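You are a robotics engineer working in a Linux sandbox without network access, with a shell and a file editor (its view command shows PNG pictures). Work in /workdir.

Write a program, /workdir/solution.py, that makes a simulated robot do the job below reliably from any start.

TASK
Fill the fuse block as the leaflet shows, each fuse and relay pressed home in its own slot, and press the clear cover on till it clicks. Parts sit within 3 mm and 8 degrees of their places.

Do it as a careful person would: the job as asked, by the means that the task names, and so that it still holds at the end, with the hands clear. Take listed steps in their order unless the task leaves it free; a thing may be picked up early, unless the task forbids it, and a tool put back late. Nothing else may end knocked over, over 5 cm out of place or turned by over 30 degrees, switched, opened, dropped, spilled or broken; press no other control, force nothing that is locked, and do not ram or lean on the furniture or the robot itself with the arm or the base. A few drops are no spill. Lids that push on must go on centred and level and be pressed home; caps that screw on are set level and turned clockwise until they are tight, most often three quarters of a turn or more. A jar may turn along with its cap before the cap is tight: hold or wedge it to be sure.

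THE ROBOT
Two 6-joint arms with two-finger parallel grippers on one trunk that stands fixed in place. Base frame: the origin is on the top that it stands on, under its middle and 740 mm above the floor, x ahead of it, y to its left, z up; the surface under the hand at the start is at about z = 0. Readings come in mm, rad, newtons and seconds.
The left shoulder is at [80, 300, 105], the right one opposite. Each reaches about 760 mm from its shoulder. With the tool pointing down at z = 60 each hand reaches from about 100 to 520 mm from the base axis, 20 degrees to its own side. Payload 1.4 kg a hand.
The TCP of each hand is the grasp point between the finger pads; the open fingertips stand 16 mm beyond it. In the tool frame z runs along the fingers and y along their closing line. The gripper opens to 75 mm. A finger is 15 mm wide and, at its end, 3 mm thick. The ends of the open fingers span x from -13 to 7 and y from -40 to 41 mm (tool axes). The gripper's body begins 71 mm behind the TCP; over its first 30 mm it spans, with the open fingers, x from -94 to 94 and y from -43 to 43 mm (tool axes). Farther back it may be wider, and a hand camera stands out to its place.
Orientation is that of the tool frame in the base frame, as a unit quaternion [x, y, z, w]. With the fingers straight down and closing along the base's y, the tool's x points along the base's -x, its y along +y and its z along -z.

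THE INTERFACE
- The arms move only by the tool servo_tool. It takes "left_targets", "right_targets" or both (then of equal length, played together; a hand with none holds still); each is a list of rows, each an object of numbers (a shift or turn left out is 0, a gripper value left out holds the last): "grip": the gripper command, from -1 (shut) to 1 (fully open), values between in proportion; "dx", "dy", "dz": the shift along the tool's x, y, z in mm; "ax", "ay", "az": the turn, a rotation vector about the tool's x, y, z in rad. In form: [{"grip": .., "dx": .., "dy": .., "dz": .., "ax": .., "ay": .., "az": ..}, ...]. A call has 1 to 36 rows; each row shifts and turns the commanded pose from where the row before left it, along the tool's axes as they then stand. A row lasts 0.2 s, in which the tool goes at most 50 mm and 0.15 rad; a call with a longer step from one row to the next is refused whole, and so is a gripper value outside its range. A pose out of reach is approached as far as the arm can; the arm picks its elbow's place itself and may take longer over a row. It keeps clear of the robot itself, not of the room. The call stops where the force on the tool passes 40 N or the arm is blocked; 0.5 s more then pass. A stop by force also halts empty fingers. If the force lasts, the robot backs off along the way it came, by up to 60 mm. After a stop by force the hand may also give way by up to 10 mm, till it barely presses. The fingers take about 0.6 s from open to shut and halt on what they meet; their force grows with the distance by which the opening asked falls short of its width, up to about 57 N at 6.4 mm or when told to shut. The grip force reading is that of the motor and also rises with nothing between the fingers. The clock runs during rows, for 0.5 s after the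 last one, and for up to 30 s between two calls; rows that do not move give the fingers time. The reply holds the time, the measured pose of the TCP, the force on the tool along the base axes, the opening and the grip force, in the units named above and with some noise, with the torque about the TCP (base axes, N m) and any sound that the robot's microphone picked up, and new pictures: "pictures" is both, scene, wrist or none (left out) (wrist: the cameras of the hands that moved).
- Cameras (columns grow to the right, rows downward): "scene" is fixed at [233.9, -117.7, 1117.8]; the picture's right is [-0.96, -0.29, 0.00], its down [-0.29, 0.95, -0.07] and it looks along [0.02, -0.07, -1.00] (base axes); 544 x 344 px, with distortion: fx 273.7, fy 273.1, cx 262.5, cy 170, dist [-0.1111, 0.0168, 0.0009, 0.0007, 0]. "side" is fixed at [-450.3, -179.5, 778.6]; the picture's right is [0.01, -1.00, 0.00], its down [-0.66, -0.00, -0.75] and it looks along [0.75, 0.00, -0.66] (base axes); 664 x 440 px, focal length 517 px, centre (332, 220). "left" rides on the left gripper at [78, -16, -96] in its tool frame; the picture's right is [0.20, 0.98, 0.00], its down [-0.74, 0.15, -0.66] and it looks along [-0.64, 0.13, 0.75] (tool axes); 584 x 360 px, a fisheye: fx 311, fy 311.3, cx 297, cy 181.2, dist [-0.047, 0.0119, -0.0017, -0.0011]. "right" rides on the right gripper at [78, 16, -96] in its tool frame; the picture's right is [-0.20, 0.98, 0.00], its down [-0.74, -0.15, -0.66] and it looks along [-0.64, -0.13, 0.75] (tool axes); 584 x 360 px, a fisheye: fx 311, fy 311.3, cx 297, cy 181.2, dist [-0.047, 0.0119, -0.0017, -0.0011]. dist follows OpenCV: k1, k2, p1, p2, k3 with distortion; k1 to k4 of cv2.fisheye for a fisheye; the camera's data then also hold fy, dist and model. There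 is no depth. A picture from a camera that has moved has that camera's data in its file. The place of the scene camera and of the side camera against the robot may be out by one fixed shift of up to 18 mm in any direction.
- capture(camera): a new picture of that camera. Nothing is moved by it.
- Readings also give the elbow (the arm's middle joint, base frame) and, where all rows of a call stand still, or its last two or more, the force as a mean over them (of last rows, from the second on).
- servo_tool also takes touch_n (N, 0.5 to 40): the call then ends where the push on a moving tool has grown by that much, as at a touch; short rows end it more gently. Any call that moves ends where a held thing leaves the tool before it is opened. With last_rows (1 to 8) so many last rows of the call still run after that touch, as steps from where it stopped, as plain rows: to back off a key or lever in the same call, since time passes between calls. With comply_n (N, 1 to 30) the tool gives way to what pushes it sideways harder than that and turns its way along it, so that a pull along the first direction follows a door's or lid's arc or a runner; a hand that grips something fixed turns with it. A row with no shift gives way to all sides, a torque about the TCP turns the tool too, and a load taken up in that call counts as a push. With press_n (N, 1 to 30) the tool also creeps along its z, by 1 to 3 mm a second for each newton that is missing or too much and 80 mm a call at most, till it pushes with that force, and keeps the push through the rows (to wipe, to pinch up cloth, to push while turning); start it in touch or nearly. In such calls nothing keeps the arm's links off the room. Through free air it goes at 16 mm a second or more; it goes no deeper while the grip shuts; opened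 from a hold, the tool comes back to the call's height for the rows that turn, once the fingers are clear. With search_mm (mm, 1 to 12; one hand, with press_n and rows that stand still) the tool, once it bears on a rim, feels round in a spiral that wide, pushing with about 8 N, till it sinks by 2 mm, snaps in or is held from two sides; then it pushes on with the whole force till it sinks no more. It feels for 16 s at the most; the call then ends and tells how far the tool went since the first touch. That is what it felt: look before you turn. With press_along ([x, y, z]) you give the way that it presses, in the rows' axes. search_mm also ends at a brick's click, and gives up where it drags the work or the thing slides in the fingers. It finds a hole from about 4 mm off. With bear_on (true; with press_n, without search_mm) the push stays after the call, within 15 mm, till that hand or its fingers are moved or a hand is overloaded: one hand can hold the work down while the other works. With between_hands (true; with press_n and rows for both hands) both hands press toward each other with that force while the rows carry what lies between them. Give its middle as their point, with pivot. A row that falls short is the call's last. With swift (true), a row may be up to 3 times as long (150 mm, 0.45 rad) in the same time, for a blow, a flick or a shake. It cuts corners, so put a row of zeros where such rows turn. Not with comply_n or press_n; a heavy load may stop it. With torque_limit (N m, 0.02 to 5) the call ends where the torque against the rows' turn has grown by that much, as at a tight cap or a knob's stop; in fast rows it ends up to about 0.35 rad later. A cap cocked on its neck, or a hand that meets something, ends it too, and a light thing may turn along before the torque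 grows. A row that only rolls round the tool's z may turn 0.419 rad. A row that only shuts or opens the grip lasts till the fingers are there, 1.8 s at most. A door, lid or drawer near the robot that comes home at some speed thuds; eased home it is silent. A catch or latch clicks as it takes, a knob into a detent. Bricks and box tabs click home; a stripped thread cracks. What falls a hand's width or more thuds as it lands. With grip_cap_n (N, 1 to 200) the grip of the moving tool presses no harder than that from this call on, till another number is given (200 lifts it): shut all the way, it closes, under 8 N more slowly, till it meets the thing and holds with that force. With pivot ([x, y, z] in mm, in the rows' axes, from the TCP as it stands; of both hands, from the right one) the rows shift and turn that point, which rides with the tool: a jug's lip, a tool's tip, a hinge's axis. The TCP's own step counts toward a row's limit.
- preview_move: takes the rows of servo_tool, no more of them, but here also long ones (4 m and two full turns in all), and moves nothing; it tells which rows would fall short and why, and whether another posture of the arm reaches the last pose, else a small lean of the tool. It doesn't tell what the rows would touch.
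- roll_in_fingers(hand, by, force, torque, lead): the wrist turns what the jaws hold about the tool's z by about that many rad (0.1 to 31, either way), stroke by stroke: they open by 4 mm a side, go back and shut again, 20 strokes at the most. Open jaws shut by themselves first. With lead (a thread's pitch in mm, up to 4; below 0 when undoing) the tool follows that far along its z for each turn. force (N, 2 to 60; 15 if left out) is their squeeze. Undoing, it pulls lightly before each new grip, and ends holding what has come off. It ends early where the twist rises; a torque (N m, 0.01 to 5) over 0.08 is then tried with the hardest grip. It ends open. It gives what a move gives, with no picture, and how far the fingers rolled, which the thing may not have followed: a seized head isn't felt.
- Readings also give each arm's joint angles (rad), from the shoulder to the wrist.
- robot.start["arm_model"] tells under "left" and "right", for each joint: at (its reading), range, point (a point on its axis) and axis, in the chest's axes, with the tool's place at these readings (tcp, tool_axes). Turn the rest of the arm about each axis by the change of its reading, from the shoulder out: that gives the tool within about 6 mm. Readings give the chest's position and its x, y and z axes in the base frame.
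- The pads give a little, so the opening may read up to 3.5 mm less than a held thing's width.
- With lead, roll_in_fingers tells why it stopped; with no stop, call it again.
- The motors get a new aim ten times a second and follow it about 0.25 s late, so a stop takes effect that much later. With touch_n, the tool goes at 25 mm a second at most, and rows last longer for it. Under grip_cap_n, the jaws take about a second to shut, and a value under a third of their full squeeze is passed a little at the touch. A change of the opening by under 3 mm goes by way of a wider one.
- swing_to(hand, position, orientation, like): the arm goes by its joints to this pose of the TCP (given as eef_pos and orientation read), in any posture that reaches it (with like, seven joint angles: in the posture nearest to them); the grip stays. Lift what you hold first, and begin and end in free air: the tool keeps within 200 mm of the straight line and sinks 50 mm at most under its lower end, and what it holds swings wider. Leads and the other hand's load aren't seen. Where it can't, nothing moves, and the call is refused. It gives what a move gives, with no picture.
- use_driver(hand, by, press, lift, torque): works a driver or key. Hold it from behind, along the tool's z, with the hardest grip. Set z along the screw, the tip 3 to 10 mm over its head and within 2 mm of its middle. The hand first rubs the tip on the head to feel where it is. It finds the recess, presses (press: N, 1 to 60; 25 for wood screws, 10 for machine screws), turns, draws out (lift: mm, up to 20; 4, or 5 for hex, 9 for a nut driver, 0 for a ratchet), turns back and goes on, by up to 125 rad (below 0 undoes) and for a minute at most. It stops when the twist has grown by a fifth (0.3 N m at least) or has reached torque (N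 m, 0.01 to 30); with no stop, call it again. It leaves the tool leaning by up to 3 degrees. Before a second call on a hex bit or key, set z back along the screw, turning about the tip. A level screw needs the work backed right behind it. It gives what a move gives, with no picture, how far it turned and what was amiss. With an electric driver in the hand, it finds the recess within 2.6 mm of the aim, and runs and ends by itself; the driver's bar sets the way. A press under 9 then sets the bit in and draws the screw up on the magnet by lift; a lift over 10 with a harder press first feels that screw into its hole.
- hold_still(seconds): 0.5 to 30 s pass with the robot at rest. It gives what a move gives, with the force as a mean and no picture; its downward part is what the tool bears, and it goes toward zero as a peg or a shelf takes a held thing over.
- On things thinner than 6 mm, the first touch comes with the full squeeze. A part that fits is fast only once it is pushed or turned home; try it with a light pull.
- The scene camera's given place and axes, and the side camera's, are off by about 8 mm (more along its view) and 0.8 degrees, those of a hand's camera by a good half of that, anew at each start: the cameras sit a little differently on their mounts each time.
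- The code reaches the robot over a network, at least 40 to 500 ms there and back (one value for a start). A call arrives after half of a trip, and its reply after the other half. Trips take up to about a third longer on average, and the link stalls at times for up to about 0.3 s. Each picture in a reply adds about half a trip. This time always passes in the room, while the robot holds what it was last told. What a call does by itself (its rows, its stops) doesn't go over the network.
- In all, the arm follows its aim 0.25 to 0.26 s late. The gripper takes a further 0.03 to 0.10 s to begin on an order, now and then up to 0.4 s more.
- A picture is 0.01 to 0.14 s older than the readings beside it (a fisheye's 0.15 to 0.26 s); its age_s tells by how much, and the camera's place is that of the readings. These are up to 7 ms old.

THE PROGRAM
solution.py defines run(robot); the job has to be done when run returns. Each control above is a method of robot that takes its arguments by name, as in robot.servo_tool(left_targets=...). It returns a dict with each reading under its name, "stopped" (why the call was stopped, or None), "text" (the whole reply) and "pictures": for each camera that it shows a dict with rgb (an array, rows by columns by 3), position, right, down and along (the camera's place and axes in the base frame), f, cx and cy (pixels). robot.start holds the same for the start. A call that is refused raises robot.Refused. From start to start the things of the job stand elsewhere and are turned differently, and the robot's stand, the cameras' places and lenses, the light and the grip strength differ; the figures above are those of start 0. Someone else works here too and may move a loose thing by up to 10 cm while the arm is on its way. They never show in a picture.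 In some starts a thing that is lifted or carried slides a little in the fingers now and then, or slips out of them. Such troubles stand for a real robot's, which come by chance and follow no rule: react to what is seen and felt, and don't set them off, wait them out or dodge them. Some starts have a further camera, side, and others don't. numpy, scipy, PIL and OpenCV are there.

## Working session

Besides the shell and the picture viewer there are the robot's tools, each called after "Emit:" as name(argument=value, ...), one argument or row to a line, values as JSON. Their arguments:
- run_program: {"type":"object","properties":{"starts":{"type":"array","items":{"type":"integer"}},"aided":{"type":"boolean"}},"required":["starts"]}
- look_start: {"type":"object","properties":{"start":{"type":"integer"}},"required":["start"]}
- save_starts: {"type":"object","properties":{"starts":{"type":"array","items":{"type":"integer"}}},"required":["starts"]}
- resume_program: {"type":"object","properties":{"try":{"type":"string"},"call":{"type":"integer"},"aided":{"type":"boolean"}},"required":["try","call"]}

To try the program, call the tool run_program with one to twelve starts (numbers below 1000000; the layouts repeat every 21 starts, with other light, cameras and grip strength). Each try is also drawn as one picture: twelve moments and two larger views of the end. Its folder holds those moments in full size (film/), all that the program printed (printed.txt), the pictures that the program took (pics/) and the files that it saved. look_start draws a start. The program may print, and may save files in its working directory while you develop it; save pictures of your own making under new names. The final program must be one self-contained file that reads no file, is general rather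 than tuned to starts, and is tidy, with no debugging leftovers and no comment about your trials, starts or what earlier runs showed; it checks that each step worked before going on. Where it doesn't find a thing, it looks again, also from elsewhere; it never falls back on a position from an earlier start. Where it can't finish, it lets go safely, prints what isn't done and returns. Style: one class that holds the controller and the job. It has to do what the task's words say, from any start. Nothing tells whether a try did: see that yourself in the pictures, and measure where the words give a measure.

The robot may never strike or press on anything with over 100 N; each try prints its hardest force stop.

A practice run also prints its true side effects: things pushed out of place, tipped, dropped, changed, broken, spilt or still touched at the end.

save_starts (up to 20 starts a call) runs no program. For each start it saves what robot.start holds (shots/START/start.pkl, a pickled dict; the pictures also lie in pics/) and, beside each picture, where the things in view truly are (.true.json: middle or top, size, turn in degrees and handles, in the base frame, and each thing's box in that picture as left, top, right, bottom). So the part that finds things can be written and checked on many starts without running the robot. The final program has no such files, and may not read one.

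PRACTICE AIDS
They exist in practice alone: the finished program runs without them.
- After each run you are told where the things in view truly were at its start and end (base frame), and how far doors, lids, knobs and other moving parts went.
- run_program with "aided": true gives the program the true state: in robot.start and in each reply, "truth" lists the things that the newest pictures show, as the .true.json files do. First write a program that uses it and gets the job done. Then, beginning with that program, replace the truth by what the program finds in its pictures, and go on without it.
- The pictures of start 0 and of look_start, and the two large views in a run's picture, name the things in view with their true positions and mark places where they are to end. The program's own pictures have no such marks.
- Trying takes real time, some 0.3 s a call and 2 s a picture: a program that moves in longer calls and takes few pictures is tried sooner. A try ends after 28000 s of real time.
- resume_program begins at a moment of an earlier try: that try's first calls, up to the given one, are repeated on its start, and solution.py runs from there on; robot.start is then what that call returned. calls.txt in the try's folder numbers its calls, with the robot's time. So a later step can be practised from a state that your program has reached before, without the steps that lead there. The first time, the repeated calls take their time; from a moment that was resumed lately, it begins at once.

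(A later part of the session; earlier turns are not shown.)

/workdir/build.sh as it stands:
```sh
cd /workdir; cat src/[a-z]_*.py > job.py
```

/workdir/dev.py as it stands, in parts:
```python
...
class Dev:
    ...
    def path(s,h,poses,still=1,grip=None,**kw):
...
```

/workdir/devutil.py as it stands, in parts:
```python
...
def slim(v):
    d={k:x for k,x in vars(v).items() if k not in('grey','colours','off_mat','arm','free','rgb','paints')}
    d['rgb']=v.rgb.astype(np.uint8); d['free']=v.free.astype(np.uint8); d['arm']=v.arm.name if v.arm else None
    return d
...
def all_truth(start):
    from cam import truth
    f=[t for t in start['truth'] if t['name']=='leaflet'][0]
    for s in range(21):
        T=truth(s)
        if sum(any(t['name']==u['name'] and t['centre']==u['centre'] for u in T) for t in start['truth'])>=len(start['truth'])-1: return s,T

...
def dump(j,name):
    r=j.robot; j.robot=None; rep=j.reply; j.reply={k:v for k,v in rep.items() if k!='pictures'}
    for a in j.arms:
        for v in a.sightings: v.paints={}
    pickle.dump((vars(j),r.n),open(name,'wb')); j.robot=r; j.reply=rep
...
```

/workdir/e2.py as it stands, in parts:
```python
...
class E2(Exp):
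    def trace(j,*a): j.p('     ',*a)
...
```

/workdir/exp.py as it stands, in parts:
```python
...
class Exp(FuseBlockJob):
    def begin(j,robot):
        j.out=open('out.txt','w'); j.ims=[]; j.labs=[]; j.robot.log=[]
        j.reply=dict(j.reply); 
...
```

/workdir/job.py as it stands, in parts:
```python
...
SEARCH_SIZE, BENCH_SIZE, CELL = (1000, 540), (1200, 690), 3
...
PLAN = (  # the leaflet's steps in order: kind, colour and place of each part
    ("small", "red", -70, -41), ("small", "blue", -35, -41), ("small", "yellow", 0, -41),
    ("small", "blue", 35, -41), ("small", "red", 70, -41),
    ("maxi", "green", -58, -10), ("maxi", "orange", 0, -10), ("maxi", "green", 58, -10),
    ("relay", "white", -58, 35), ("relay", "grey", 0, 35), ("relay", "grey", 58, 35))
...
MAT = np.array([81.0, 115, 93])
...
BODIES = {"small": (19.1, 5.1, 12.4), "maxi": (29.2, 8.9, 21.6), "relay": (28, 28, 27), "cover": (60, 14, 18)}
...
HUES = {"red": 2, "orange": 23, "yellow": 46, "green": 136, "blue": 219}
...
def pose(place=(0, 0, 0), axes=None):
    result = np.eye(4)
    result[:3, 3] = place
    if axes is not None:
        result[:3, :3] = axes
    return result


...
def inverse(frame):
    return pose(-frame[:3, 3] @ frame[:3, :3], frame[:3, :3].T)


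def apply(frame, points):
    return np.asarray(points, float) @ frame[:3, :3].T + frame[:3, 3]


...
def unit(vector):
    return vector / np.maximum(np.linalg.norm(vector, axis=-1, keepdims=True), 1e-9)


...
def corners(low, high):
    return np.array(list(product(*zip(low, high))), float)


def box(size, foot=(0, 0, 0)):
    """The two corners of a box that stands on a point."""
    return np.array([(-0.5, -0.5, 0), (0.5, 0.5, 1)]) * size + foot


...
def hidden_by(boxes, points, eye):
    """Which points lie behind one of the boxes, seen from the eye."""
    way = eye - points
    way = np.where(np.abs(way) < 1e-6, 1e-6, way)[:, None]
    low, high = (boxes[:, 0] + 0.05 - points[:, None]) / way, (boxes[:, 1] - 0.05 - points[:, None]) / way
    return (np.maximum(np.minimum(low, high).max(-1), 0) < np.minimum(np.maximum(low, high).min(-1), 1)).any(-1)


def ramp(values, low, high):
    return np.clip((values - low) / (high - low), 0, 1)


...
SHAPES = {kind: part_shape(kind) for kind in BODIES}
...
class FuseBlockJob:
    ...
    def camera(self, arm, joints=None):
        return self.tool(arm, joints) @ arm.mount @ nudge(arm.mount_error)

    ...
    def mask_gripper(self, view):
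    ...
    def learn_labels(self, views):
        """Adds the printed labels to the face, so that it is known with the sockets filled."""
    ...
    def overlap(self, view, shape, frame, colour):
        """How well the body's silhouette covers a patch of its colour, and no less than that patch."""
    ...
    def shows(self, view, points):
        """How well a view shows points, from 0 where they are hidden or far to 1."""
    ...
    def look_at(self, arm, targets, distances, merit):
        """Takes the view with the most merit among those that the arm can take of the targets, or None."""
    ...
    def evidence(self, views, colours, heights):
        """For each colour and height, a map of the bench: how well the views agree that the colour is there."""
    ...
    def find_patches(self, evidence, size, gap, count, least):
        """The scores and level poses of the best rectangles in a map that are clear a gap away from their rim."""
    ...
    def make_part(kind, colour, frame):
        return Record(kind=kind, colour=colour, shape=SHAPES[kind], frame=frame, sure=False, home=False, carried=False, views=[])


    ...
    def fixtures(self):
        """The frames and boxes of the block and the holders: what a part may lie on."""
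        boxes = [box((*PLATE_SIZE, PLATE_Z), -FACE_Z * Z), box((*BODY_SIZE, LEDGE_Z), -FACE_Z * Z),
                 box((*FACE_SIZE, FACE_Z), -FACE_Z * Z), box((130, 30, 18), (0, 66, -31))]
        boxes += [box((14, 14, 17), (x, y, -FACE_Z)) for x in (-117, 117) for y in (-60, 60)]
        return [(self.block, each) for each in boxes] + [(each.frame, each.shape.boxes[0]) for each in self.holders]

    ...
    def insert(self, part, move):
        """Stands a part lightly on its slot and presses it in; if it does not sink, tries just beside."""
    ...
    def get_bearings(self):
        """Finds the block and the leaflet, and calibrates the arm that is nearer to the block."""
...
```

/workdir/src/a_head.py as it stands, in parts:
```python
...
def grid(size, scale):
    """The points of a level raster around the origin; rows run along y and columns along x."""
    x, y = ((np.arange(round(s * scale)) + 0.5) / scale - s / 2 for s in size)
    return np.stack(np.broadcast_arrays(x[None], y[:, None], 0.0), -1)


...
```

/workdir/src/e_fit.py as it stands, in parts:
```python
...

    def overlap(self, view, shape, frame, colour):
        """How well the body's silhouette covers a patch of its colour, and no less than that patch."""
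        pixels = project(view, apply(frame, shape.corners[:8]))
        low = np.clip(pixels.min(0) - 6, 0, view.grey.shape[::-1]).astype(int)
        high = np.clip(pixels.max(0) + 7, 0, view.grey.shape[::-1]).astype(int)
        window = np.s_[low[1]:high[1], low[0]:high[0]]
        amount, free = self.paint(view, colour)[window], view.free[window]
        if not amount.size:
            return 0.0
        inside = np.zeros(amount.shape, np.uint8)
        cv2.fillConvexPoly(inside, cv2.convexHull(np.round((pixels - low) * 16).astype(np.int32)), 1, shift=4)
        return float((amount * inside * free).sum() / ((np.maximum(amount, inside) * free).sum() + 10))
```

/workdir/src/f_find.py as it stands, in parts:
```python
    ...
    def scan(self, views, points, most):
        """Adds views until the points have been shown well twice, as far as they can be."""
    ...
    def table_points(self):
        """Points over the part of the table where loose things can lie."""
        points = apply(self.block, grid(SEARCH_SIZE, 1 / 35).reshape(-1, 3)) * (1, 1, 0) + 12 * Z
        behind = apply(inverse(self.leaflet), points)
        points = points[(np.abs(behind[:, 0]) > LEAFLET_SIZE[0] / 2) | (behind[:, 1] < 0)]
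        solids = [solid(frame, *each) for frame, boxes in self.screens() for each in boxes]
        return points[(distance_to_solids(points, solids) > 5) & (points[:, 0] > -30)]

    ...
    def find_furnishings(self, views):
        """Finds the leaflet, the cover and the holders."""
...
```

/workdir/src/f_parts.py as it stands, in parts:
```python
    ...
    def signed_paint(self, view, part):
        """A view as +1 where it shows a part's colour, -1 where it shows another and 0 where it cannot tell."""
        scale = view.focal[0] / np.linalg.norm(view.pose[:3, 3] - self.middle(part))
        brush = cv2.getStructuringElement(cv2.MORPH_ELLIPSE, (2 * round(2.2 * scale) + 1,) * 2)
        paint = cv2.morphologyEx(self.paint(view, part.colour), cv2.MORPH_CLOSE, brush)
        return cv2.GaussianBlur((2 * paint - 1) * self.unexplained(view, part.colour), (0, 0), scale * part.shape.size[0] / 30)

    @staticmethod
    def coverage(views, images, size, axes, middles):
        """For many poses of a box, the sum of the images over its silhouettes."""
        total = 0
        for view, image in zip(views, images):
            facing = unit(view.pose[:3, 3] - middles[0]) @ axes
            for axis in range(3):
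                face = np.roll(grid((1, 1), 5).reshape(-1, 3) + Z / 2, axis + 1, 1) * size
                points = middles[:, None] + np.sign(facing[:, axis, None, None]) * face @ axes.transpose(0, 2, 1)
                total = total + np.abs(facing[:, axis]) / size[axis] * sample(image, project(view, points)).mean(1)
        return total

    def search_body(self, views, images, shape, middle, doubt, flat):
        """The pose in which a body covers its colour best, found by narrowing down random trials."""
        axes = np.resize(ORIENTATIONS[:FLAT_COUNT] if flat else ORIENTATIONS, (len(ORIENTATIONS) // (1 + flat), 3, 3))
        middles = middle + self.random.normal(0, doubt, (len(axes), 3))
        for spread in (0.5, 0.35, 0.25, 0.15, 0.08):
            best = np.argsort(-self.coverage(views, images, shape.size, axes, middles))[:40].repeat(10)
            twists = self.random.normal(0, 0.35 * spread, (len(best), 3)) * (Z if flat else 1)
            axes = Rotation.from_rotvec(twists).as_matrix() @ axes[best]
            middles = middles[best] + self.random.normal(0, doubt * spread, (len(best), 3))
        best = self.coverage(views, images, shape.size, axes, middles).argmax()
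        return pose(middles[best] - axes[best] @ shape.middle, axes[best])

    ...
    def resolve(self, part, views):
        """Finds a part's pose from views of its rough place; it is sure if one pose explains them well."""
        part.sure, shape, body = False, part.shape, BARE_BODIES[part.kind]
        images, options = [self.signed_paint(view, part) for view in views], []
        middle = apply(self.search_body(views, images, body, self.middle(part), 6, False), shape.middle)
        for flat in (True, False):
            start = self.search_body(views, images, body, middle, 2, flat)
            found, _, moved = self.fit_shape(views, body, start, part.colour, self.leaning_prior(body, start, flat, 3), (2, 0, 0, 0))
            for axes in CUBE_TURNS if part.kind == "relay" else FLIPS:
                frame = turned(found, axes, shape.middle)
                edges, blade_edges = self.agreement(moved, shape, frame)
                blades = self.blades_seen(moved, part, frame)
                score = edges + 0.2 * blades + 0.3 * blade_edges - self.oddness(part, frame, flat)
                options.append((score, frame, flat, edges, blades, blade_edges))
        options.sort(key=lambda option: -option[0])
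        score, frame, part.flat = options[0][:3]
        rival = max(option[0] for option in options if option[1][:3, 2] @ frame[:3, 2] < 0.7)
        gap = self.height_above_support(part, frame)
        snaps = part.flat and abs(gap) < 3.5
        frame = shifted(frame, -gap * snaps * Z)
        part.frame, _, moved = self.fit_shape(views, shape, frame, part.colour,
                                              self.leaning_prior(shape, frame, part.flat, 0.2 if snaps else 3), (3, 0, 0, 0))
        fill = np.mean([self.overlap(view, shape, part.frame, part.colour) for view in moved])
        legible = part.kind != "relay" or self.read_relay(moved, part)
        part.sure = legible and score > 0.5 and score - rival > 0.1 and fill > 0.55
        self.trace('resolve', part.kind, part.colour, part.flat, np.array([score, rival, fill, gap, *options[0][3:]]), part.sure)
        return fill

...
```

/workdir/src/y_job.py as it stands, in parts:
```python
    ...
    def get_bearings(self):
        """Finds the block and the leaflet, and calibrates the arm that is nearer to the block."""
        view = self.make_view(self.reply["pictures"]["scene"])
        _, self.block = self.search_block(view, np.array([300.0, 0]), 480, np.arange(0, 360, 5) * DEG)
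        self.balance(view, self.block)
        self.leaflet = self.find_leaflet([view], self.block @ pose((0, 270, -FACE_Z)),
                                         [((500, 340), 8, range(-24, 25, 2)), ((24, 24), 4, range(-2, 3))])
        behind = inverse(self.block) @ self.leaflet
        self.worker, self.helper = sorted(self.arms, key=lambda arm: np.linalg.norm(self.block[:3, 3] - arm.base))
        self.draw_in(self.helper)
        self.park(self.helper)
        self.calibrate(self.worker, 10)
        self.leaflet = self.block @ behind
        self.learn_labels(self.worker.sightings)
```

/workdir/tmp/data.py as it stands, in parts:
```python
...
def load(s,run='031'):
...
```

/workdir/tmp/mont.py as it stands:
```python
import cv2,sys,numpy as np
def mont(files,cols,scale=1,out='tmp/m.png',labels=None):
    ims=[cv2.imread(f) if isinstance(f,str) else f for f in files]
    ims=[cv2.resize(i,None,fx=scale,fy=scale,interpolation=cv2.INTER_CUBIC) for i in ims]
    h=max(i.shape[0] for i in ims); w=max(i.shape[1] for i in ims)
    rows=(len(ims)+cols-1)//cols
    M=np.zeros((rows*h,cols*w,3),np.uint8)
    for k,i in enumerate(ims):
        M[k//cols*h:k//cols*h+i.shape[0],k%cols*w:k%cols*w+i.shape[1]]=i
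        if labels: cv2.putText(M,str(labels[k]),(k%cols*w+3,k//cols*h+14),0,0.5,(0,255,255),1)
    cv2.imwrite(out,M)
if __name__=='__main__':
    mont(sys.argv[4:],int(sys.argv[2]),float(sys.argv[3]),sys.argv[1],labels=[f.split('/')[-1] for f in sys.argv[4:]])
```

View /workdir/tmp/m.png

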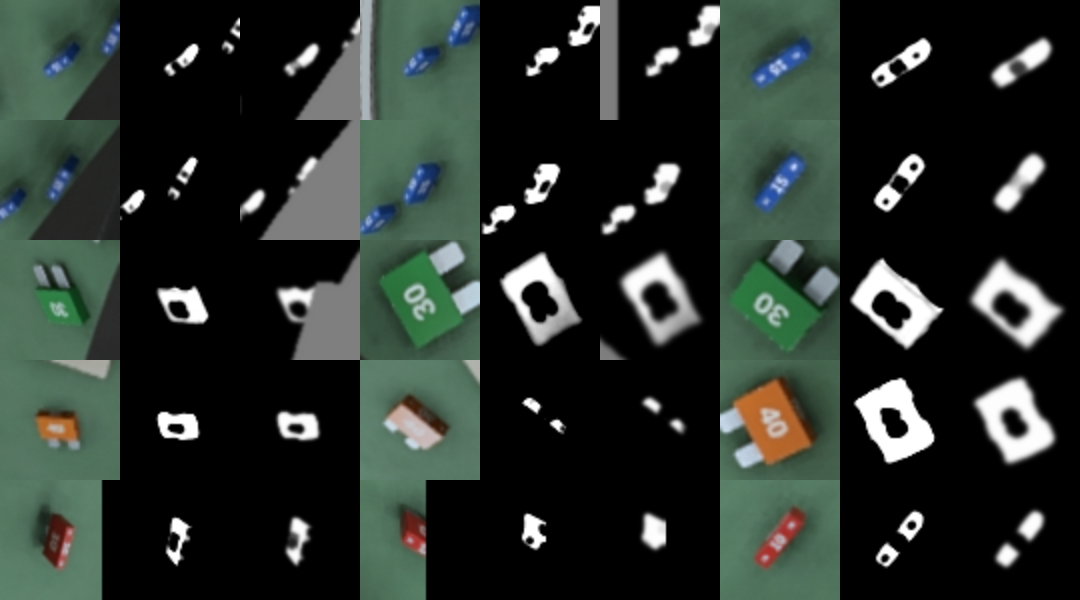

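```bash
cd /workdir; (cd tmp; cp ../job.py /tmp/job_snapshot.py; timeout 1500 python3 t_plan.py $(seq 0 20) > plan.txt 2>&1 &) ; sleep 8; python3 - <<'E'
p='src/f_parts.py'; s=open(p).read()
s=s.replace('''        brush = cv2.getStructuringElement(cv2.MORPH_ELLIPSE, (2 * round(2.2 * scale) + 1,) * 2)
        paint = cv2.morphologyEx(self.paint(view, part.colour), cv2.MORPH_CLOSE, brush)
''','''        brush = cv2.getStructuringElement(cv2.MORPH_ELLIPSE, (2 * round(2.2 * scale) + 1,) * 2)
        pale = 0.5 * ramp(view.colours.min(-1), MAT[2], MAT[1]) * (part.colour in HUES)
        paint = cv2.morphologyEx(np.maximum(self.paint(view, part.colour), pale.astype(np.float32)), cv2.MORPH_CLOSE, brush)
''')
s=s.replace('''        """For many poses of a box, the sum of the images over its silhouettes."""
        total = 0
''','''        """For many poses of a box, the sum of the images over its silhouettes, in proportion."""
        total = 0
''')
s=s.replace('''    def search_body(''','''    def fill(self, views, images, part):
        """How much of a part's silhouette has its colour, up to 1."""
        placed = part.shape.size, part.frame[None, :3, :3], self.middle(part)[None]
        return (self.coverage(views, images, *placed) / (self.coverage(views, [view.free for view in views], *placed) + 1e-3))[0]

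    def search_body(''')
s=s.replace("fill = np.mean([self.overlap(view, shape, part.frame, part.colour) for view in moved])","fill = self.fill(moved, images, part)")
s=s.replace("fill > 0.55","fill > 0.4")
s=s.replace("Finds a part's pose from views of its rough place; it is sure if one pose explains them well.","Finds a part's pose from views of its rough place, and how well it is filled; it is sure if one pose fits best.")
s+='''
    def examine(self, part, views, arm, most):
        """Looks at a part from several sides until its pose is sure; False if it is not there."""
        def merit(view, others):
            sight = view.pose[:3, 3] - middle
            apart = min([np.linalg.norm(unit(sight) - unit(other.pose[:3, 3] - middle)) for other in others] + [0.9])
            clear = np.mean([~hidden_by(np.array(boxes), apply(inverse(frame), points), apply(inverse(frame), view.pose[:3, 3]))
                             for frame, boxes in screens], 1).min()
            return (self.shows(view, points).mean() * clear * apart * ramp(unit(sight)[2], 1.2, 0.9)
                    * min(200 / np.linalg.norm(sight), 1.2) ** 2)

        for attempt in range(most + 1):
            middle, chosen = self.middle(part), []
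            points = middle + corners(*box(np.full(3, part.shape.size[0] * 0.6) * (1, 1, 0.2)))
            screens = [(frame, [each]) for frame, each in self.fixtures()]
            screens += [(other.frame, other.shape.boxes) for other in self.parts + [self.cover] if other and other is not part]
            worths = []
            for _ in range(3):
                worth, view = max(((merit(view, chosen), view) for view in views), key=lambda each: each[0], default=(0, None))
                if worth > 0.03:
                    chosen.insert(0, view)
                    worths.append(worth)
            self.trace('worths', np.array(worths))
            last = attempt == most
            if len(chosen) > 1 and (worths[1] > 0.35 or attempt >= 2 or last):
                filled = self.resolve(part, chosen)
                part.sure &= worths[1] > 0.15
                if part.sure or filled < 0.15:
                    return part.sure
            view = None if last else self.look_at(arm, [middle], (140, 200), lambda trial: merit(trial, [
                view for view, worth in zip(chosen[::-1], worths) if worth > 0.3]))
            if view is None:
                return True
            views.append(view)

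    def find_parts(self, views):
        """Finds the parts that are not home yet, and how they lie."""
        self.parts = [part for part in self.parts if part.home]
        groups = [("relay", "grey", (14, 28, 50), self.evidence(views, ["grey"], (14, 28, 50))[0])]
        groups += [("maxi" if ("maxi", colour) in [step[:2] for step in PLAN] else "small", colour, (3, 12, 24, 48), maps)
                   for colour, maps in zip(HUES, self.evidence(views, list(HUES), (3, 12, 24, 48)))]
        wanted = []
        for kind, colour, heights, maps in groups:
            count = sum(step[0] == kind and (kind == "relay" or step[1] == colour) for step in PLAN)
            count -= sum(part.kind == kind and (kind == "relay" or part.colour == colour) for part in self.parts)
            side = {"small": 7, "maxi": 17, "relay": 22}[kind]
            peaks = [(score * (1 - height / 200), frame[:3, 3] + height * Z) for height, level in zip(heights, maps)
                     for score, frame in self.find_patches(level, (side, side), 14, count + 2, 0.15)]
            places = []
            for _, place in sorted(peaks, key=lambda peak: -peak[0]):
                if all(np.linalg.norm((place - other)[:2]) > side + 9 for other in places):
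                    places.append(place)
            self.trace('peaks', kind, colour, np.array(sorted([peak[0] for peak in peaks])[::-1][:8]))
            spares = [self.make_part(kind, colour, pose(place - SHAPES[kind].middle)) for place in places[:count + 3]]
            self.parts += spares[:count]
            wanted += [(part, spares[count:]) for part in spares[:count]]
        for part, spares in wanted:
            pass
'''
open(p,'w').write(s)
E
cat tmp/plan.txt
```

```text
(no output)
```

```bash
cd /workdir; python3 - <<'E'
p='src/f_parts.py'; s=open(p).read()
s=s[:s.index('    def examine(')]
s+='''    def insight(self, view, part, others):
        """How much a view tells about a part, beyond what other views do."""
        middle = self.middle(part)
        points = middle + corners(*box(part.shape.size[0] * np.array([0.6, 0.6, 0.1])))
        sight, clear = view.pose[:3, 3] - middle, self.shows(view, points)
        things = [(frame, each[None]) for frame, each in self.fixtures()]
        things += [(other.frame, other.shape.boxes) for other in self.parts + [self.cover] if other and other is not part]
        for frame, boxes in things if clear.any() else ():
            clear *= ~hidden_by(boxes, apply(inverse(frame), points), apply(inverse(frame), view.pose[:3, 3]))
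        apart = min([np.linalg.norm(unit(sight) - unit(other.pose[:3, 3] - middle)) / 0.8 for other in others] + [1])
        return clear.mean() ** 2 * apart * ramp(unit(sight)[2], 1.15, 0.88) * min(200 / np.linalg.norm(sight), 1.2) ** 2

    def examine(self, part, views, arm, most):
        """Looks at a part from several sides until its pose is sure; False if it is not there."""
        for left in range(most, -1, -1):
            chosen, worths = [], []
            for _ in range(3):
                insights = [self.insight(view, part, chosen) for view in views]
                if max(insights, default=0) > 0.03:
                    chosen.append(views[np.argmax(insights)])
                    worths.append(max(insights))
            self.trace('worths', np.array(worths))
            if len(chosen) > 1 and (worths[1] > 0.45 or left <= most - 2):
                filled = self.resolve(part, chosen[::-1])
                part.sure &= worths[1] > 0.2
                if part.sure or filled < 0.15 and worths[0] > 0.3:
                    return part.sure
            good = [view for view, worth in zip(chosen, worths) if worth > 0.45]
            view = left and self.look_at(arm, [self.middle(part)], (140, 200), lambda trial: self.insight(trial, part, good))
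            if not view:
                return True
            views.append(view)

    def likely_places(self, maps, heights, side):
        """The places at which maps for several heights show a patch of a size, the clearest first."""
        peaks = [(score * (1 - height / 200), frame[:3, 3] + height * Z) for height, level in zip(heights, maps)
                 for score, frame in self.find_patches(level, (side, side), 14, 5, 0.15)]
        places = []
        for score, place in sorted(peaks, key=lambda peak: -peak[0]):
            if all(np.linalg.norm((place - other)[:2]) > side + 9 for other in places):
                places.append(place)
                self.trace('peak', round(score, 2), apply(inverse(self.block), place))
        return places[:5]

    def find_parts(self, views):
        """Finds the parts that are not home yet, and how they lie."""
        self.parts = [part for part in self.parts if part.home]
        heights = (4, 13, 25, 50)
        maps = dict(zip(HUES, self.evidence(views, list(HUES), heights)), grey=self.evidence(views, ["grey"], heights)[0])
        wanted = [(kind, colour if colour in HUES else "grey") for kind, colour, _, _ in PLAN[len(self.parts):]]
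        for kind, colour in dict.fromkeys(wanted[::-1]):
            missing = wanted.count((kind, colour))
            for place in self.likely_places(maps[colour], heights, 0.8 * BODIES[kind][2]):
                part = self.make_part(kind, colour, pose(place - SHAPES[kind].middle))
                if missing and self.examine(part, views, self.worker, 4):
                    self.parts.append(part)
                    missing -= part.sure

    def survey(self, views):
        """Looks over the table, adding to the views given, and finds all that is loose on it."""
        self.scan(views, self.table_points(), 16)
        self.find_furnishings(views)
        self.find_parts(views)
'''
open(p,'w').write(s)
p='src/e_fit.py'; s=open(p).read()
s=s[:s.index('    def overlap(')].rstrip('\n')+'\n'
open(p,'w').write(s)
p='src/y_job.py'; s=open(p).read()
s=s.replace('''        self.learn_labels(self.worker.sightings)
''','''        self.learn_labels(self.worker.sightings)
        for view in self.worker.sightings:
            view.pose = self.camera(self.worker, view.joints)
            self.mask_gripper(view)
''')
open(p,'w').write(s)
E
sh build.sh; cat exp.py; cat tmp/plan.txt
```

```text
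import sys; sys.path.insert(0,'/workdir')
from devutil import *
from mont import mont
class Exp(FuseBlockJob):
    def begin(j,robot):
        j.out=open('out.txt','w'); j.ims=[]; j.labs=[]; j.robot.log=[]
        j.reply=dict(j.reply); 
    def p(j,*a): print(*[round(x,2) if isinstance(x,float) else x for x in a],file=j.out,flush=True)
    def pic(j,v,shape,frame,lab,h=60,s=2.6):
        j.ims.append(overlay(j,v,shape,frame,h,s)); j.labs.append(lab); mont(j.ims,4,1,'m.png',j.labs)
    def raw(j,v,centre,lab,h=60,s=2.6):
        j.pic(v,SHAPES['small'],pose((0,0,-900)),lab,h,s) if centre is None else None
    def guess(j,k):
        t=j.T[k]; hold=[u for u in j.T if u['name']=='fuse holder'][0]
        TB=pose((*hold['centre'][:2],44),turn(Z*hold['yaw']*DEG))@pose((270,0,0))
        colour,kind=t['name'].split()[:2]; kind={'cube':'relay'}.get(kind,kind); shape=SHAPES[kind]
        R=turn(Z*t['yaw']*DEG)@turn(X*t['tilt']*DEG); cm=np.array((0,0,(shape.size[2]-BLADE_LENGTHS[kind])/2))
        return Record(kind=kind,colour=colour,shape=shape,frame=j.block@inverse(TB)@pose(np.array(t['centre'])-R@cm,R))
    def see(j,a):
        v=j.look(a); j.balance(v,j.block); return v
    def snap(j,part,v,R=12,flips=True):
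        f=part.frame; best=None
        for F in ([f,pose(apply(f,part.shape.middle))@pose(axes=turn(Z*np.pi))@pose(-apply(f,part.shape.middle))@f] if flips else [f]):
            g=max([shifted(F,(dx,dy,0)) for dx in np.arange(-R,R+1,2) for dy in np.arange(-R,R+1,2)],key=lambda g:j.overlap(v,part.shape,g,part.colour))
            g,_,_=j.fit_shape([v],part.shape,g,part.colour,lambda h,f=g: np.r_[(h[2,:3]-f[2,:3])/0.01,(h[2,3]-f[2,3])/0.2])
            sc=np.dot(j.agreement([v],part.shape,g),(1,.5))
            if best is None or sc>best[0]: best=(sc,g)
        part.frame=best[1]; return best[0]
    def state(j,a,lab=''):
        r=j.reply; j.p(lab,'t',round(r['t'],1),'tip',apply(inverse(j.block)@j.tool(a),TIP),'cmd',apply(inverse(j.block)@j.tool(a,a.command),TIP),'F',np.array(r[a.name+'_ft_force']),'w',r[a.name+'_width'],r[a.name+'_gripper_force'],r['stopped'],[l for l in r['text'].split('\n') if not l.startswith(('left_','right_','t:','chest','right joints','left joints'))])
    def mark(j,name='state.pkl'):
        a=j.worker; j.send(a,[],still=1); keep={k:vars(j).pop(k) for k in ('out','ims','labs')}; dump(j,name); vars(j).update(keep); j.p('MARK',name,j.robot.n); j.send(a,[],still=1)
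def fresh(robot):
    j=Exp(Spy(robot)); j.begin(robot); s,T=all_truth(robot.start); j.T=T
    c=[t for t in T if 'cover' in t['name']][0]; j.cover=pose([*c['centre'][:2],0],turn(Z*c['yaw']*DEG))
    j.get_bearings(); return j
def again(robot,name):
    j=restore(robot,name,Exp); j.begin(robot); return j
0 sr:x0/0 sb:x0/0 sy:y40/40F,x0/0 sb:y0/0 sr:y0/0 mg:x7/15 mo:z30/30T,(7s)x35/55 mg:x0/0F,x35/55 rw:x0/0 rg:x0/0 rg:y25/25T,x0/0 cb:y15/15 14
1 sr:x10/10 sb:y5/5 sy:x30/30 sb:x0/0 sr:x0/0 mg:x0/0F,x40/50 mo:z20/20F,x40/50 mg:x5/5F,x35/55 rw:y0/0 rg:y0/0 rg:y0/0 cb:y0/0 3
```

```bash
cd /workdir; cat > solution.py <<'E'
import sys; sys.path.insert(0,'/workdir')
from e2 import *
import traceback
def run(robot):
    t0=time.time(); j=E2(Spy(robot)); j.begin(robot); s,T=all_truth(robot.start); j.p('layout',s,time.strftime('%H:%M:%S'))
    j.get_bearings(); a=j.worker; j.p('calibrated',round(j.reply['t']),round(time.time()-t0),round(time.process_time()))
    views=list(a.sightings)
    try: j.survey(views)
    except Exception: j.p(traceback.format_exc())
    arms=[copy.copy(x) for x in j.arms]
    for x in arms: x.sightings=[]
    pickle.dump(dict(layout=s,arms=arms,block=j.block,leaflet=j.leaflet,worker=a.name,views=[slim(v) for v in views],close=[],face=j.face,patches=j.face_patches,scene=robot.start['pictures']['scene'],parts=j.parts,cover=j.cover,holders=j.holders),open('log.pkl','wb'))
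    j.p('done',len(views),round(j.reply['t']),j.robot.n,round(time.time()-t0),round(time.process_time()),time.strftime('%H:%M:%S'))
E
cd tmp; cat > t_survey.py <<'E'
from data import *
def compare(j,w,quiet=False):
    out=[]; used=set()
    for t in w.parts:
        c=[p for p in j.parts if p.kind==t.kind]
        p=min(c,key=lambda p:np.linalg.norm(j.middle(p)-j.middle(t)),default=None)
        if p is None or np.linalg.norm(j.middle(p)-j.middle(t))>20: out.append('MISSING %s %s'%(t.kind,t.colour)); continue
        used.add(id(p))
        a=np.arccos(np.clip(p.frame[:3,2]@t.frame[:3,2],-1,1))/DEG; b=np.arccos(np.clip(abs(p.frame[:3,1]@t.frame[:3,1]) if t.kind!='relay' else p.frame[:3,1]@t.frame[:3,1],-1,1))/DEG
        e=j.middle(p)-j.middle(t)
        if a>6 or p.colour!=t.colour or b>6 and (t.kind!='relay' or t.frame[2,2]>.9) or not p.sure or abs(e[2])>1.2: out.append('%s %s/%s sure=%s err %s %d %d'%(t.kind,t.colour,p.colour,p.sure,e.round(1),a,b))
    out+=['EXTRA %s %s %s %s'%(p.kind,p.colour,p.sure,apply(inverse(j.block),j.middle(p)).round()) for p in j.parts if id(p) not in used]
    return out
if __name__=='__main__':
  ims=[];labs=[]
  for arg in sys.argv[1:]:
    run,s=arg.split(':')[:2]; s=int(s)
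    j,views,close,w=load(s,run); j.look_at=lambda *a: None
    if arg.count(':')>1: j.trace=lambda *a: print('    ',*a)
    allv=views+[v for k,v in close]; t0=time.time(); j.find_furnishings(views[:22]); j.find_parts(allv)
    print(s,len(allv),'%.0fs'%(time.time()-t0),compare(j,w))
E
python3 t_survey.py 031:12:v; cat plan.txt
```

```text
     peak 0.87 [202.5  70.5 -31. ]
     peak 0.84 [  94.5 -130.5  -31. ]
     peak 0.82 [ 226.5 -175.5  -31. ]
     peak 0.54 [ 268.5 -343.5    6. ]
     peak 0.45 [-340.5  343.5    6. ]
     peak 0.45 [-346.5 -343.5  -19. ]
     peak 0.43 [ 367.5 -343.5    6. ]
     peak 0.41 [-418.5  -25.5  -40. ]
     peak 0.39 [-235.5  112.5  -40. ]
     peak 0.39 [  37.5 -343.5  -19. ]
     peak 0.35 [   4.5 -208.5  -31. ]
     worths [1.07 0.74 0.15]
     resolve relay grey True [ 0.99  0.56  0.78 -1.51  0.72  0.6   0.5 ] True
     worths [1.17 0.52 0.4 ]
     resolve relay white True [ 1.06  0.55  0.93 -1.98  0.96 -0.11  0.57] True
     worths [1.13 0.39 0.28]
     worths [0.17]
     worths []
     peak 0.82 [-415.5  -43.5  -40. ]
     peak 0.65 [-187.5 -118.5  -40. ]
     peak 0.27 [-382.5  -46.5    6. ]
     peak 0.12 [-136.5 -139.5    6. ]
     worths [0.77 0.29]
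     worths [0.67 0.55 0.53]
     resolve maxi green True [ 1.14  0.51  0.51 -2.33  0.76  0.79  0.97] True
     worths [1.28 0.48 0.03]
     resolve maxi green False [ 0.59  0.37  0.4  11.2   0.55  0.33  0.25] False
     worths [1.35 1.06 0.46]
     resolve maxi green False [ 0.01 -0.01 -0.01 21.29  0.48 -0.61  0.19] False
     peak 0.86 [-241.5   94.5  -40. ]
     peak 0.19 [-214.5   79.5  -19. ]
     worths [0.67 0.33 0.3 ]
     worths [0.81 0.68 0.6 ]
     resolve maxi orange True [ 1.34  0.76  0.78 -0.01  0.88  0.85  0.95] True
     peak 0.78 [ 10.5 -73.5 -31. ]
     peak 0.64 [-199.5   40.5  -19. ]
     peak 0.25 [-214.5   55.5  -31. ]
     worths [0.94 0.75 0.4 ]
     resolve small red True [ 1.29  0.8   0.71 -0.14  0.83  0.86  0.94] True
     worths [1.23 0.92 0.86]
     resolve small red True [1.   0.83 0.59 0.71 0.83 0.26 0.39] True
     peak 0.79 [-175.5  100.5  -40. ]
     peak 0.71 [ -43.5 -106.5  -31. ]
     peak 0.22 [-157.5   82.5  -19. ]
     peak 0.21 [-190.5  112.5  -40. ]
     peak 0.16 [-187.5   85.5    6. ]
     worths [0.86 0.76 0.37]
     resolve small blue True [0.8  0.37 0.71 0.57 0.69 0.07 0.34] True
     worths [1.01 0.64 0.45]
     resolve small blue True [ 0.72  0.38  0.49  0.14  0.74 -0.45  0.21] True
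     peak 0.79 [-115.5   19.5  -31. ]
     peak 0.22 [208.5  52.5 -40. ]
     peak 0.12 [-397.5 -343.5    6. ]
     worths [0.75 0.47 0.34]
     resolve small yellow True [ 1.29  0.92  0.78 -1.54  0.85  0.86  0.91] True
12 34 17s ['maxi green/green sure=False err [-4.4 -7.1 -0.5] 90 90', 'relay grey/grey sure=False err [ -1.5  -3.5 -11.5] 0 161', 'relay grey/grey sure=True err [ 9.9  1.7 -0.1] 173 0', 'EXTRA relay grey False [ 269. -344.    6.]', 'EXTRA relay grey False [-341.  344.    6.]', 'EXTRA maxi green False [-408.  -41.  -21.]', 'EXTRA maxi orange False [-242.   95.  -40.]']
0 sr:x0/0 sb:x0/0 sy:y40/40F,x0/0 sb:y0/0 sr:y0/0 mg:x7/15 mo:z30/30T,(7s)x35/55 mg:x0/0F,x35/55 rw:x0/0 rg:x0/0 rg:y25/25T,x0/0 cb:y15/15 14
1 sr:x10/10 sb:y5/5 sy:x30/30 sb:x0/0 sr:x0/0 mg:x0/0F,x40/50 mo:z20/20F,x40/50 mg:x5/5F,x35/55 rw:y0/0 rg:y0/0 rg:y0/0 cb:y0/0 3
2 sr:z25/25F,x35/55 sb:x0/0 sy:x0/0F,(20s)x45/45T,x0/0F,x35/55 sb:x0/0 sr:x0/0 mg:x15/15F,x40/50 mo:x35/35F,x45/45 mg:x5/5F,x40/50 rw:x5/5 rg:y0/0 rg:x0/0 cb:y10/10 28
3 sr:x0/0 sb:x5/5F,x40/50 sy:x35/35F,x45/45 sb:x0/0 sr:x0/0 mg:x10/10F,x35/55 mo:x10/10F,x40/50 mg:x35/55 rw:y20/20 rg:y5/5 rg:y0/0 cb:y50/50 8
4 sr:x0/0 sb:x0/0F,x40/50 sy:x0/0 sb:x0/0 sr:FAIL mg:x0/0F,x40/50 mo:x0/0F,x40/50 mg:x0/0F,x40/50 rw:FAIL rg:x0/0 rg:x50/40T,y0/0 cb:y35/35 5
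```

```bash
cd /workdir; python3 - <<'E'
p='src/f_parts.py'; s=open(p).read()
s=s.replace('''        peaks = [(score * (1 - height / 200), frame[:3, 3] + height * Z) for height, level in zip(heights, maps)
                 for score, frame in self.find_patches(level, (side, side), 14, 5, 0.15)]''','''        inside = (np.abs(grid(BENCH_SIZE, 1 / CELL)[..., :2]) < np.array(SEARCH_SIZE) / 2 + 30).all(-1)
        peaks = [(score * (1 - height / 200), frame[:3, 3] + height * Z) for height, level in zip(heights, maps)
                 for score, frame in self.find_patches(level * inside, (side, side), 14, 5, 0.22)]''')
open(p,'w').write(s)
E
sh build.sh; cat tmp/plan.txt | tail -n +6
```

```text
(no output)
```

Emit:
run_program(
  starts=[0,5,9,11,14,17],
  aided=true,
)

```text
start 0: the program ran to its end; ended at 237 s after 106 calls; force stops 0; side effects: none; picture: runs/032_start0/film.png
truly, at the start (base frame, mm): red small fuse middle [351.0, -4.0, 10.0], turned 166.0 degrees; blue small fuse middle [410.0, -51.0, 10.0], turned 127.0 degrees; yellow small fuse middle [109.0, 120.0, 10.0], turned -11.0 degrees; blue small fuse middle [218.0, -35.0, 10.0], turned 105.0 degrees; red small fuse middle [346.0, -56.0, 10.0], turned -127.0 degrees; green maxi fuse middle [280.0, -16.0, 16.0], turned 142.0 degrees; orange maxi fuse middle [180.0, 248.0, 5.0], turned 61.0 degrees; green maxi fuse middle [113.0, -166.0, 5.0], turned -154.0 degrees; white cube relay middle [289.0, -320.0, 19.0], turned -96.0 degrees; grey cube relay middle [338.0, -428.0, 19.0], turned 160.0 degrees; grey cube relay middle [599.0, -407.0, 19.0], turned 155.0 degrees; clear fuse cover middle [539.0, -246.0, 33.0], turned -25.0 degrees; relay holder middle [463.0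, -371.0, 9.0], turned -45.0 degrees; leaflet middle [512.0, 83.0, 133.0], turned -47.0 degrees; fuse holder middle [110.0, 39.0, 9.0], turned -45.0 degrees
truly, at the end (base frame, mm): red small fuse middle [351.0, -4.0, 10.0], turned 166.0 degrees; blue small fuse middle [410.0, -51.0, 10.0], turned 127.0 degrees; yellow small fuse middle [109.0, 120.0, 10.0], turned -11.0 degrees; blue small fuse middle [218.0, -35.0, 10.0], turned 105.0 degrees; red small fuse middle [346.0, -56.0, 10.0], turned -127.0 degrees; green maxi fuse middle [280.0, -16.0, 16.0], turned 142.0 degrees; orange maxi fuse middle [180.0, 248.0, 5.0], turned 61.0 degrees; green maxi fuse middle [113.0, -166.0, 5.0], turned -154.0 degrees; white cube relay middle [289.0, -320.0, 19.0], turned -96.0 degrees; grey cube relay middle [338.0, -428.0, 19.0], turned 160.0 degrees; grey cube relay middle [599.0, -407.0, 19.0], turned 155.0 degrees; clear fuse cover middle [539.0, -246.0, 33.0], turned -25.0 degrees; fuse holder middle [110.0, 39.0, 9.0], turned -45.0 degrees; leaflet middle [512.0, 83.0, 133.0], turned -47.0 degrees

start 5: the program ran to its end; ended at 223 s after 90 calls; force stops 0; side effects: none; picture: runs/032_start5/film.png
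truly, at the start (base frame, mm): red small fuse middle [342.0, 204.0, 10.0], turned -24.0 degrees; blue small fuse middle [421.0, -264.0, 10.0], turned -115.0 degrees; yellow small fuse middle [379.0, -27.0, 10.0], turned -126.0 degrees; blue small fuse middle [348.0, 126.0, 3.0], turned 109.0 degrees; red small fuse middle [223.0, -219.0, 3.0], turned 2.0 degrees; green maxi fuse middle [454.0, 147.0, 5.0], turned 75.0 degrees; orange maxi fuse middle [264.0, -74.0, 9.0], turned 51.0 degrees; green maxi fuse middle [380.0, 65.0, 5.0], turned -136.0 degrees; white cube relay middle [175.0, -332.0, 19.0], turned -97.0 degrees; grey cube relay middle [195.0, -120.0, 19.0], turned -130.0 degrees; grey cube relay middle [371.0, -634.0, 19.0], turned -161.0 degrees; clear fuse cover middle [486.0, -483.0, 33.0], turned 112.0 degrees; leaflet middle [590.0, -120.0, 133.0], turned -95.0 degrees; relay holder middle [265.0, -490.0, 9.0], turned -90.0 degrees; fuse holder middle [282.0, 55.0, 9.0], turned -97.0 degrees
truly, at the end (base frame, mm): red small fuse middle [342.0, 204.0, 10.0], turned -24.0 degrees; blue small fuse middle [421.0, -264.0, 10.0], turned -115.0 degrees; yellow small fuse middle [379.0, -27.0, 10.0], turned -126.0 degrees; blue small fuse middle [348.0, 126.0, 3.0], turned 109.0 degrees; red small fuse middle [223.0, -219.0, 3.0], turned 2.0 degrees; green maxi fuse middle [454.0, 147.0, 5.0], turned 75.0 degrees; orange maxi fuse middle [264.0, -74.0, 9.0], turned 51.0 degrees; green maxi fuse middle [380.0, 65.0, 5.0], turned -136.0 degrees; white cube relay middle [175.0, -332.0, 19.0], turned -97.0 degrees; grey cube relay middle [195.0, -120.0, 19.0], turned -130.0 degrees; grey cube relay middle [371.0, -634.0, 19.0], turned -161.0 degrees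; clear fuse cover middle [486.0, -483.0, 33.0], turned 112.0 degrees; fuse holder middle [282.0, 55.0, 9.0], turned -97.0 degrees; leaflet middle [590.0, -120.0, 133.0], turned -95.0 degrees

start 9: the program ran to its end; ended at 319 s after 121 calls; force stops 0; side effects: none; picture: runs/032_start9/film.png
truly, at the start (base frame, mm): red small fuse middle [221.0, 27.0, 10.0], turned -112.0 degrees; blue small fuse middle [293.0, -303.0, 10.0], turned 40.0 degrees; yellow small fuse middle [443.0, -140.0, 10.0], turned -155.0 degrees; blue small fuse middle [150.0, -164.0, 10.0], turned -100.0 degrees; red small fuse middle [105.0, 111.0, 10.0], turned 89.0 degrees; green maxi fuse middle [101.0, -79.0, 5.0], turned 133.0 degrees; orange maxi fuse middle [307.0, -73.0, 8.0], turned 7.0 degrees; green maxi fuse middle [321.0, -16.0, 5.0], turned -8.0 degrees; white cube relay middle [292.0, -491.0, 19.0], turned -120.0 degrees; grey cube relay middle [539.0, -229.0, 19.0], turned 158.0 degrees; grey cube relay middle [440.0, -498.0, 19.0], turned -105.0 degrees; clear fuse cover middle [650.0, -348.0, 33.0], turned -44.0 degrees; relay holder middle [534.0, -442.0, 9.0], turned -45.0 degrees; fuse holder middle [180.0, -32.0, 9.0], turned -45.0 degrees; leaflet middle [535.0, 15.0, 133.0], turned -42.0 degrees
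truly, at the end (base frame, mm): red small fuse middle [221.0, 27.0, 10.0], turned -112.0 degrees; blue small fuse middle [293.0, -303.0, 10.0], turned 40.0 degrees; yellow small fuse middle [443.0, -140.0, 10.0], turned -155.0 degrees; blue small fuse middle [150.0, -164.0, 10.0], turned -100.0 degrees; red small fuse middle [105.0, 111.0, 10.0], turned 89.0 degrees; green maxi fuse middle [101.0, -79.0, 5.0], turned 133.0 degrees; orange maxi fuse middle [307.0, -73.0, 8.0], turned 7.0 degrees; green maxi fuse middle [321.0, -16.0, 5.0], turned -8.0 degrees; white cube relay middle [292.0, -491.0, 19.0], turned -120.0 degrees; grey cube relay middle [539.0, -229.0, 19.0], turned 158.0 degrees; grey cube relay middle [440.0, -498.0, 19.0], turned -105.0 degrees; clear fuse cover middle [650.0, -348.0, 33.0], turned -44.0 degrees; leaflet middle [535.0, 15.0, 133.0], turned -42.0 degrees; relay holder middle [534.0, -442.0, 9.0], turned -45.0 degrees; fuse holder middle [180.0, -32.0, 9.0], turned -45.0 degrees; pin holder middle [-336.0, 647.0, 10.0], turned -45.0 degrees

start 11: the program ran to its end; ended at 251 s after 95 calls; force stops 0; side effects: none; picture: runs/032_start11/film.png
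truly, at the start (base frame, mm): red small fuse middle [153.0, -191.0, 10.0], turned 163.0 degrees; blue small fuse middle [308.0, -35.0, 10.0], turned -48.0 degrees; yellow small fuse middle [268.0, -32.0, 10.0], turned -135.0 degrees; blue small fuse middle [255.0, -107.0, 13.0], turned -159.0 degrees; red small fuse middle [83.0, -93.0, 10.0], turned -79.0 degrees; green maxi fuse middle [381.0, -30.0, 5.0], turned -37.0 degrees; orange maxi fuse middle [312.0, 153.0, 5.0], turned -80.0 degrees; green maxi fuse middle [307.0, 56.0, 5.0], turned -116.0 degrees; white cube relay middle [598.0, -540.0, 19.0], turned 145.0 degrees; grey cube relay middle [342.0, -448.0, 19.0], turned -100.0 degrees; grey cube relay middle [453.0, -139.0, 19.0], turned -171.0 degrees; clear fuse cover middle [600.0, -302.0, 33.0], turned -43.0 degrees; relay holder middle [499.0, -407.0, 9.0], turned -45.0 degrees; fuse holder middle [145.0, 4.0, 9.0], turned -45.0 degrees; leaflet middle [569.0, 10.0, 133.0], turned -47.0 degrees
truly, at the end (base frame, mm): red small fuse middle [153.0, -191.0, 10.0], turned 163.0 degrees; blue small fuse middle [308.0, -35.0, 10.0], turned -48.0 degrees; yellow small fuse middle [268.0, -32.0, 10.0], turned -135.0 degrees; blue small fuse middle [255.0, -107.0, 13.0], turned -159.0 degrees; red small fuse middle [83.0, -93.0, 10.0], turned -79.0 degrees; green maxi fuse middle [381.0, -30.0, 5.0], turned -37.0 degrees; orange maxi fuse middle [312.0, 153.0, 5.0], turned -80.0 degrees; green maxi fuse middle [307.0, 56.0, 5.0], turned -116.0 degrees; white cube relay middle [591.0, -627.0, 14.0], turned 125.0 degrees; grey cube relay middle [342.0, -448.0, 19.0], turned -100.0 degrees; grey cube relay middle [453.0, -139.0, 19.0], turned -171.0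 degrees; clear fuse cover middle [600.0, -302.0, 33.0], turned -43.0 degrees; fuse holder middle [145.0, 4.0, 9.0], turned -45.0 degrees; relay holder middle [499.0, -407.0, 9.0], turned -45.0 degrees

start 14: the program ran to its end; ended at 284 s after 110 calls; force stops 0; side effects: none; picture: runs/032_start14/film.png
truly, at the start (base frame, mm): red small fuse middle [197.0, 552.0, 10.0], turned 154.0 degrees; blue small fuse middle [184.0, 324.0, 10.0], turned -174.0 degrees; yellow small fuse middle [425.0, 344.0, 10.0], turned 104.0 degrees; blue small fuse middle [429.0, 507.0, 10.0], turned -42.0 degrees; red small fuse middle [176.0, 483.0, 10.0], turned -166.0 degrees; green maxi fuse middle [164.0, 279.0, 5.0], turned -13.0 degrees; orange maxi fuse middle [264.0, 708.0, 5.0], turned -147.0 degrees; green maxi fuse middle [444.0, 659.0, 5.0], turned 44.0 degrees; white cube relay middle [287.0, -148.0, 19.0], turned -40.0 degrees; grey cube relay middle [157.0, -3.0, 19.0], turned 69.0 degrees; grey cube relay middle [440.0, 231.0, 19.0], turned -130.0 degrees; clear fuse cover middle [537.0, -16.0, 33.0], turned -65.0 degrees; leaflet middle [625.0, 361.0, 133.0], turned -89.0 degrees; fuse holder middle [305.0, 550.0, 9.0], turned -90.0 degrees; relay holder middle [265.0, 10.0, 9.0], turned -90.0 degrees
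truly, at the end (base frame, mm): red small fuse middle [197.0, 552.0, 10.0], turned 154.0 degrees; blue small fuse middle [184.0, 324.0, 10.0], turned -174.0 degrees; yellow small fuse middle [425.0, 344.0, 10.0], turned 104.0 degrees; blue small fuse middle [429.0, 507.0, 10.0], turned -42.0 degrees; red small fuse middle [176.0, 483.0, 10.0], turned -166.0 degrees; green maxi fuse middle [164.0, 279.0, 5.0], turned -13.0 degrees; orange maxi fuse middle [264.0, 708.0, 5.0], turned -147.0 degrees; green maxi fuse middle [444.0, 659.0, 5.0], turned 44.0 degrees; white cube relay middle [287.0, -148.0, 19.0], turned -40.0 degrees; grey cube relay middle [184.0, 74.0, 19.0], turned 68.0 degrees; grey cube relay middle [440.0, 231.0, 19.0], turned -130.0 degrees; clear fuse cover middle [537.0, -16.0, 33.0], turned -65.0 degrees; leaflet middle [625.0, 361.0, 133.0], turned -89.0 degrees; fuse holder middle [305.0, 550.0, 9.0], turned -90.0 degrees; relay holder middle [265.0, 10.0, 9.0], turned -90.0 degrees; thermostat box middle [-390.0, -560.0, 20.0], turned 180.0 degrees

start 17: the program ran to its end; ended at 290 s after 121 calls; force stops 0; side effects: none; picture: runs/032_start17/film.png
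truly, at the start (base frame, mm): red small fuse middle [257.0, 66.0, 10.0], turned 48.0 degrees; blue small fuse middle [407.0, -122.0, 10.0], turned -154.0 degrees; yellow small fuse middle [103.0, -40.0, 10.0], turned -51.0 degrees; blue small fuse middle [288.0, 42.0, 10.0], turned -175.0 degrees; red small fuse middle [428.0, -70.0, 10.0], turned -25.0 degrees; green maxi fuse middle [146.0, -64.0, 23.0], turned 133.0 degrees; orange maxi fuse middle [264.0, -270.0, 5.0], turned -23.0 degrees; green maxi fuse middle [175.0, 100.0, 5.0], turned -75.0 degrees; white cube relay middle [349.0, -503.0, 19.0], turned 173.0 degrees; grey cube relay middle [515.0, -305.0, 19.0], turned 36.0 degrees; grey cube relay middle [337.0, -404.0, 19.0], turned 104.0 degrees; clear fuse cover middle [681.0, -370.0, 33.0], turned -60.0 degrees; relay holder middle [534.0, -442.0, 9.0], turned -45.0 degrees; leaflet middle [519.0, 29.0, 133.0], turned -46.0 degrees; fuse holder middle [180.0, -32.0, 9.0], turned -45.0 degrees
truly, at the end (base frame, mm): red small fuse middle [257.0, 66.0, 10.0], turned 48.0 degrees; blue small fuse middle [407.0, -122.0, 10.0], turned -154.0 degrees; yellow small fuse middle [103.0, -40.0, 10.0], turned -51.0 degrees; blue small fuse middle [288.0, 42.0, 10.0], turned -175.0 degrees; red small fuse middle [428.0, -70.0, 10.0], turned -25.0 degrees; green maxi fuse middle [146.0, -64.0, 23.0], turned 133.0 degrees; orange maxi fuse middle [264.0, -270.0, 5.0], turned -23.0 degrees; green maxi fuse middle [175.0, 100.0, 5.0], turned -75.0 degrees; white cube relay middle [349.0, -503.0, 19.0], turned 173.0 degrees; grey cube relay middle [515.0, -305.0, 19.0], turned 36.0 degrees; grey cube relay middle [337.0, -404.0, 19.0], turned 104.0 degrees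; clear fuse cover middle [681.0, -370.0, 33.0], turned -60.0 degrees; fuse holder middle [180.0, -32.0, 9.0], turned -45.0 degrees; leaflet middle [519.0, 29.0, 133.0], turned -46.0 degrees; pin holder middle [-336.0, 647.0, 10.0], turned -45.0 degrees
```

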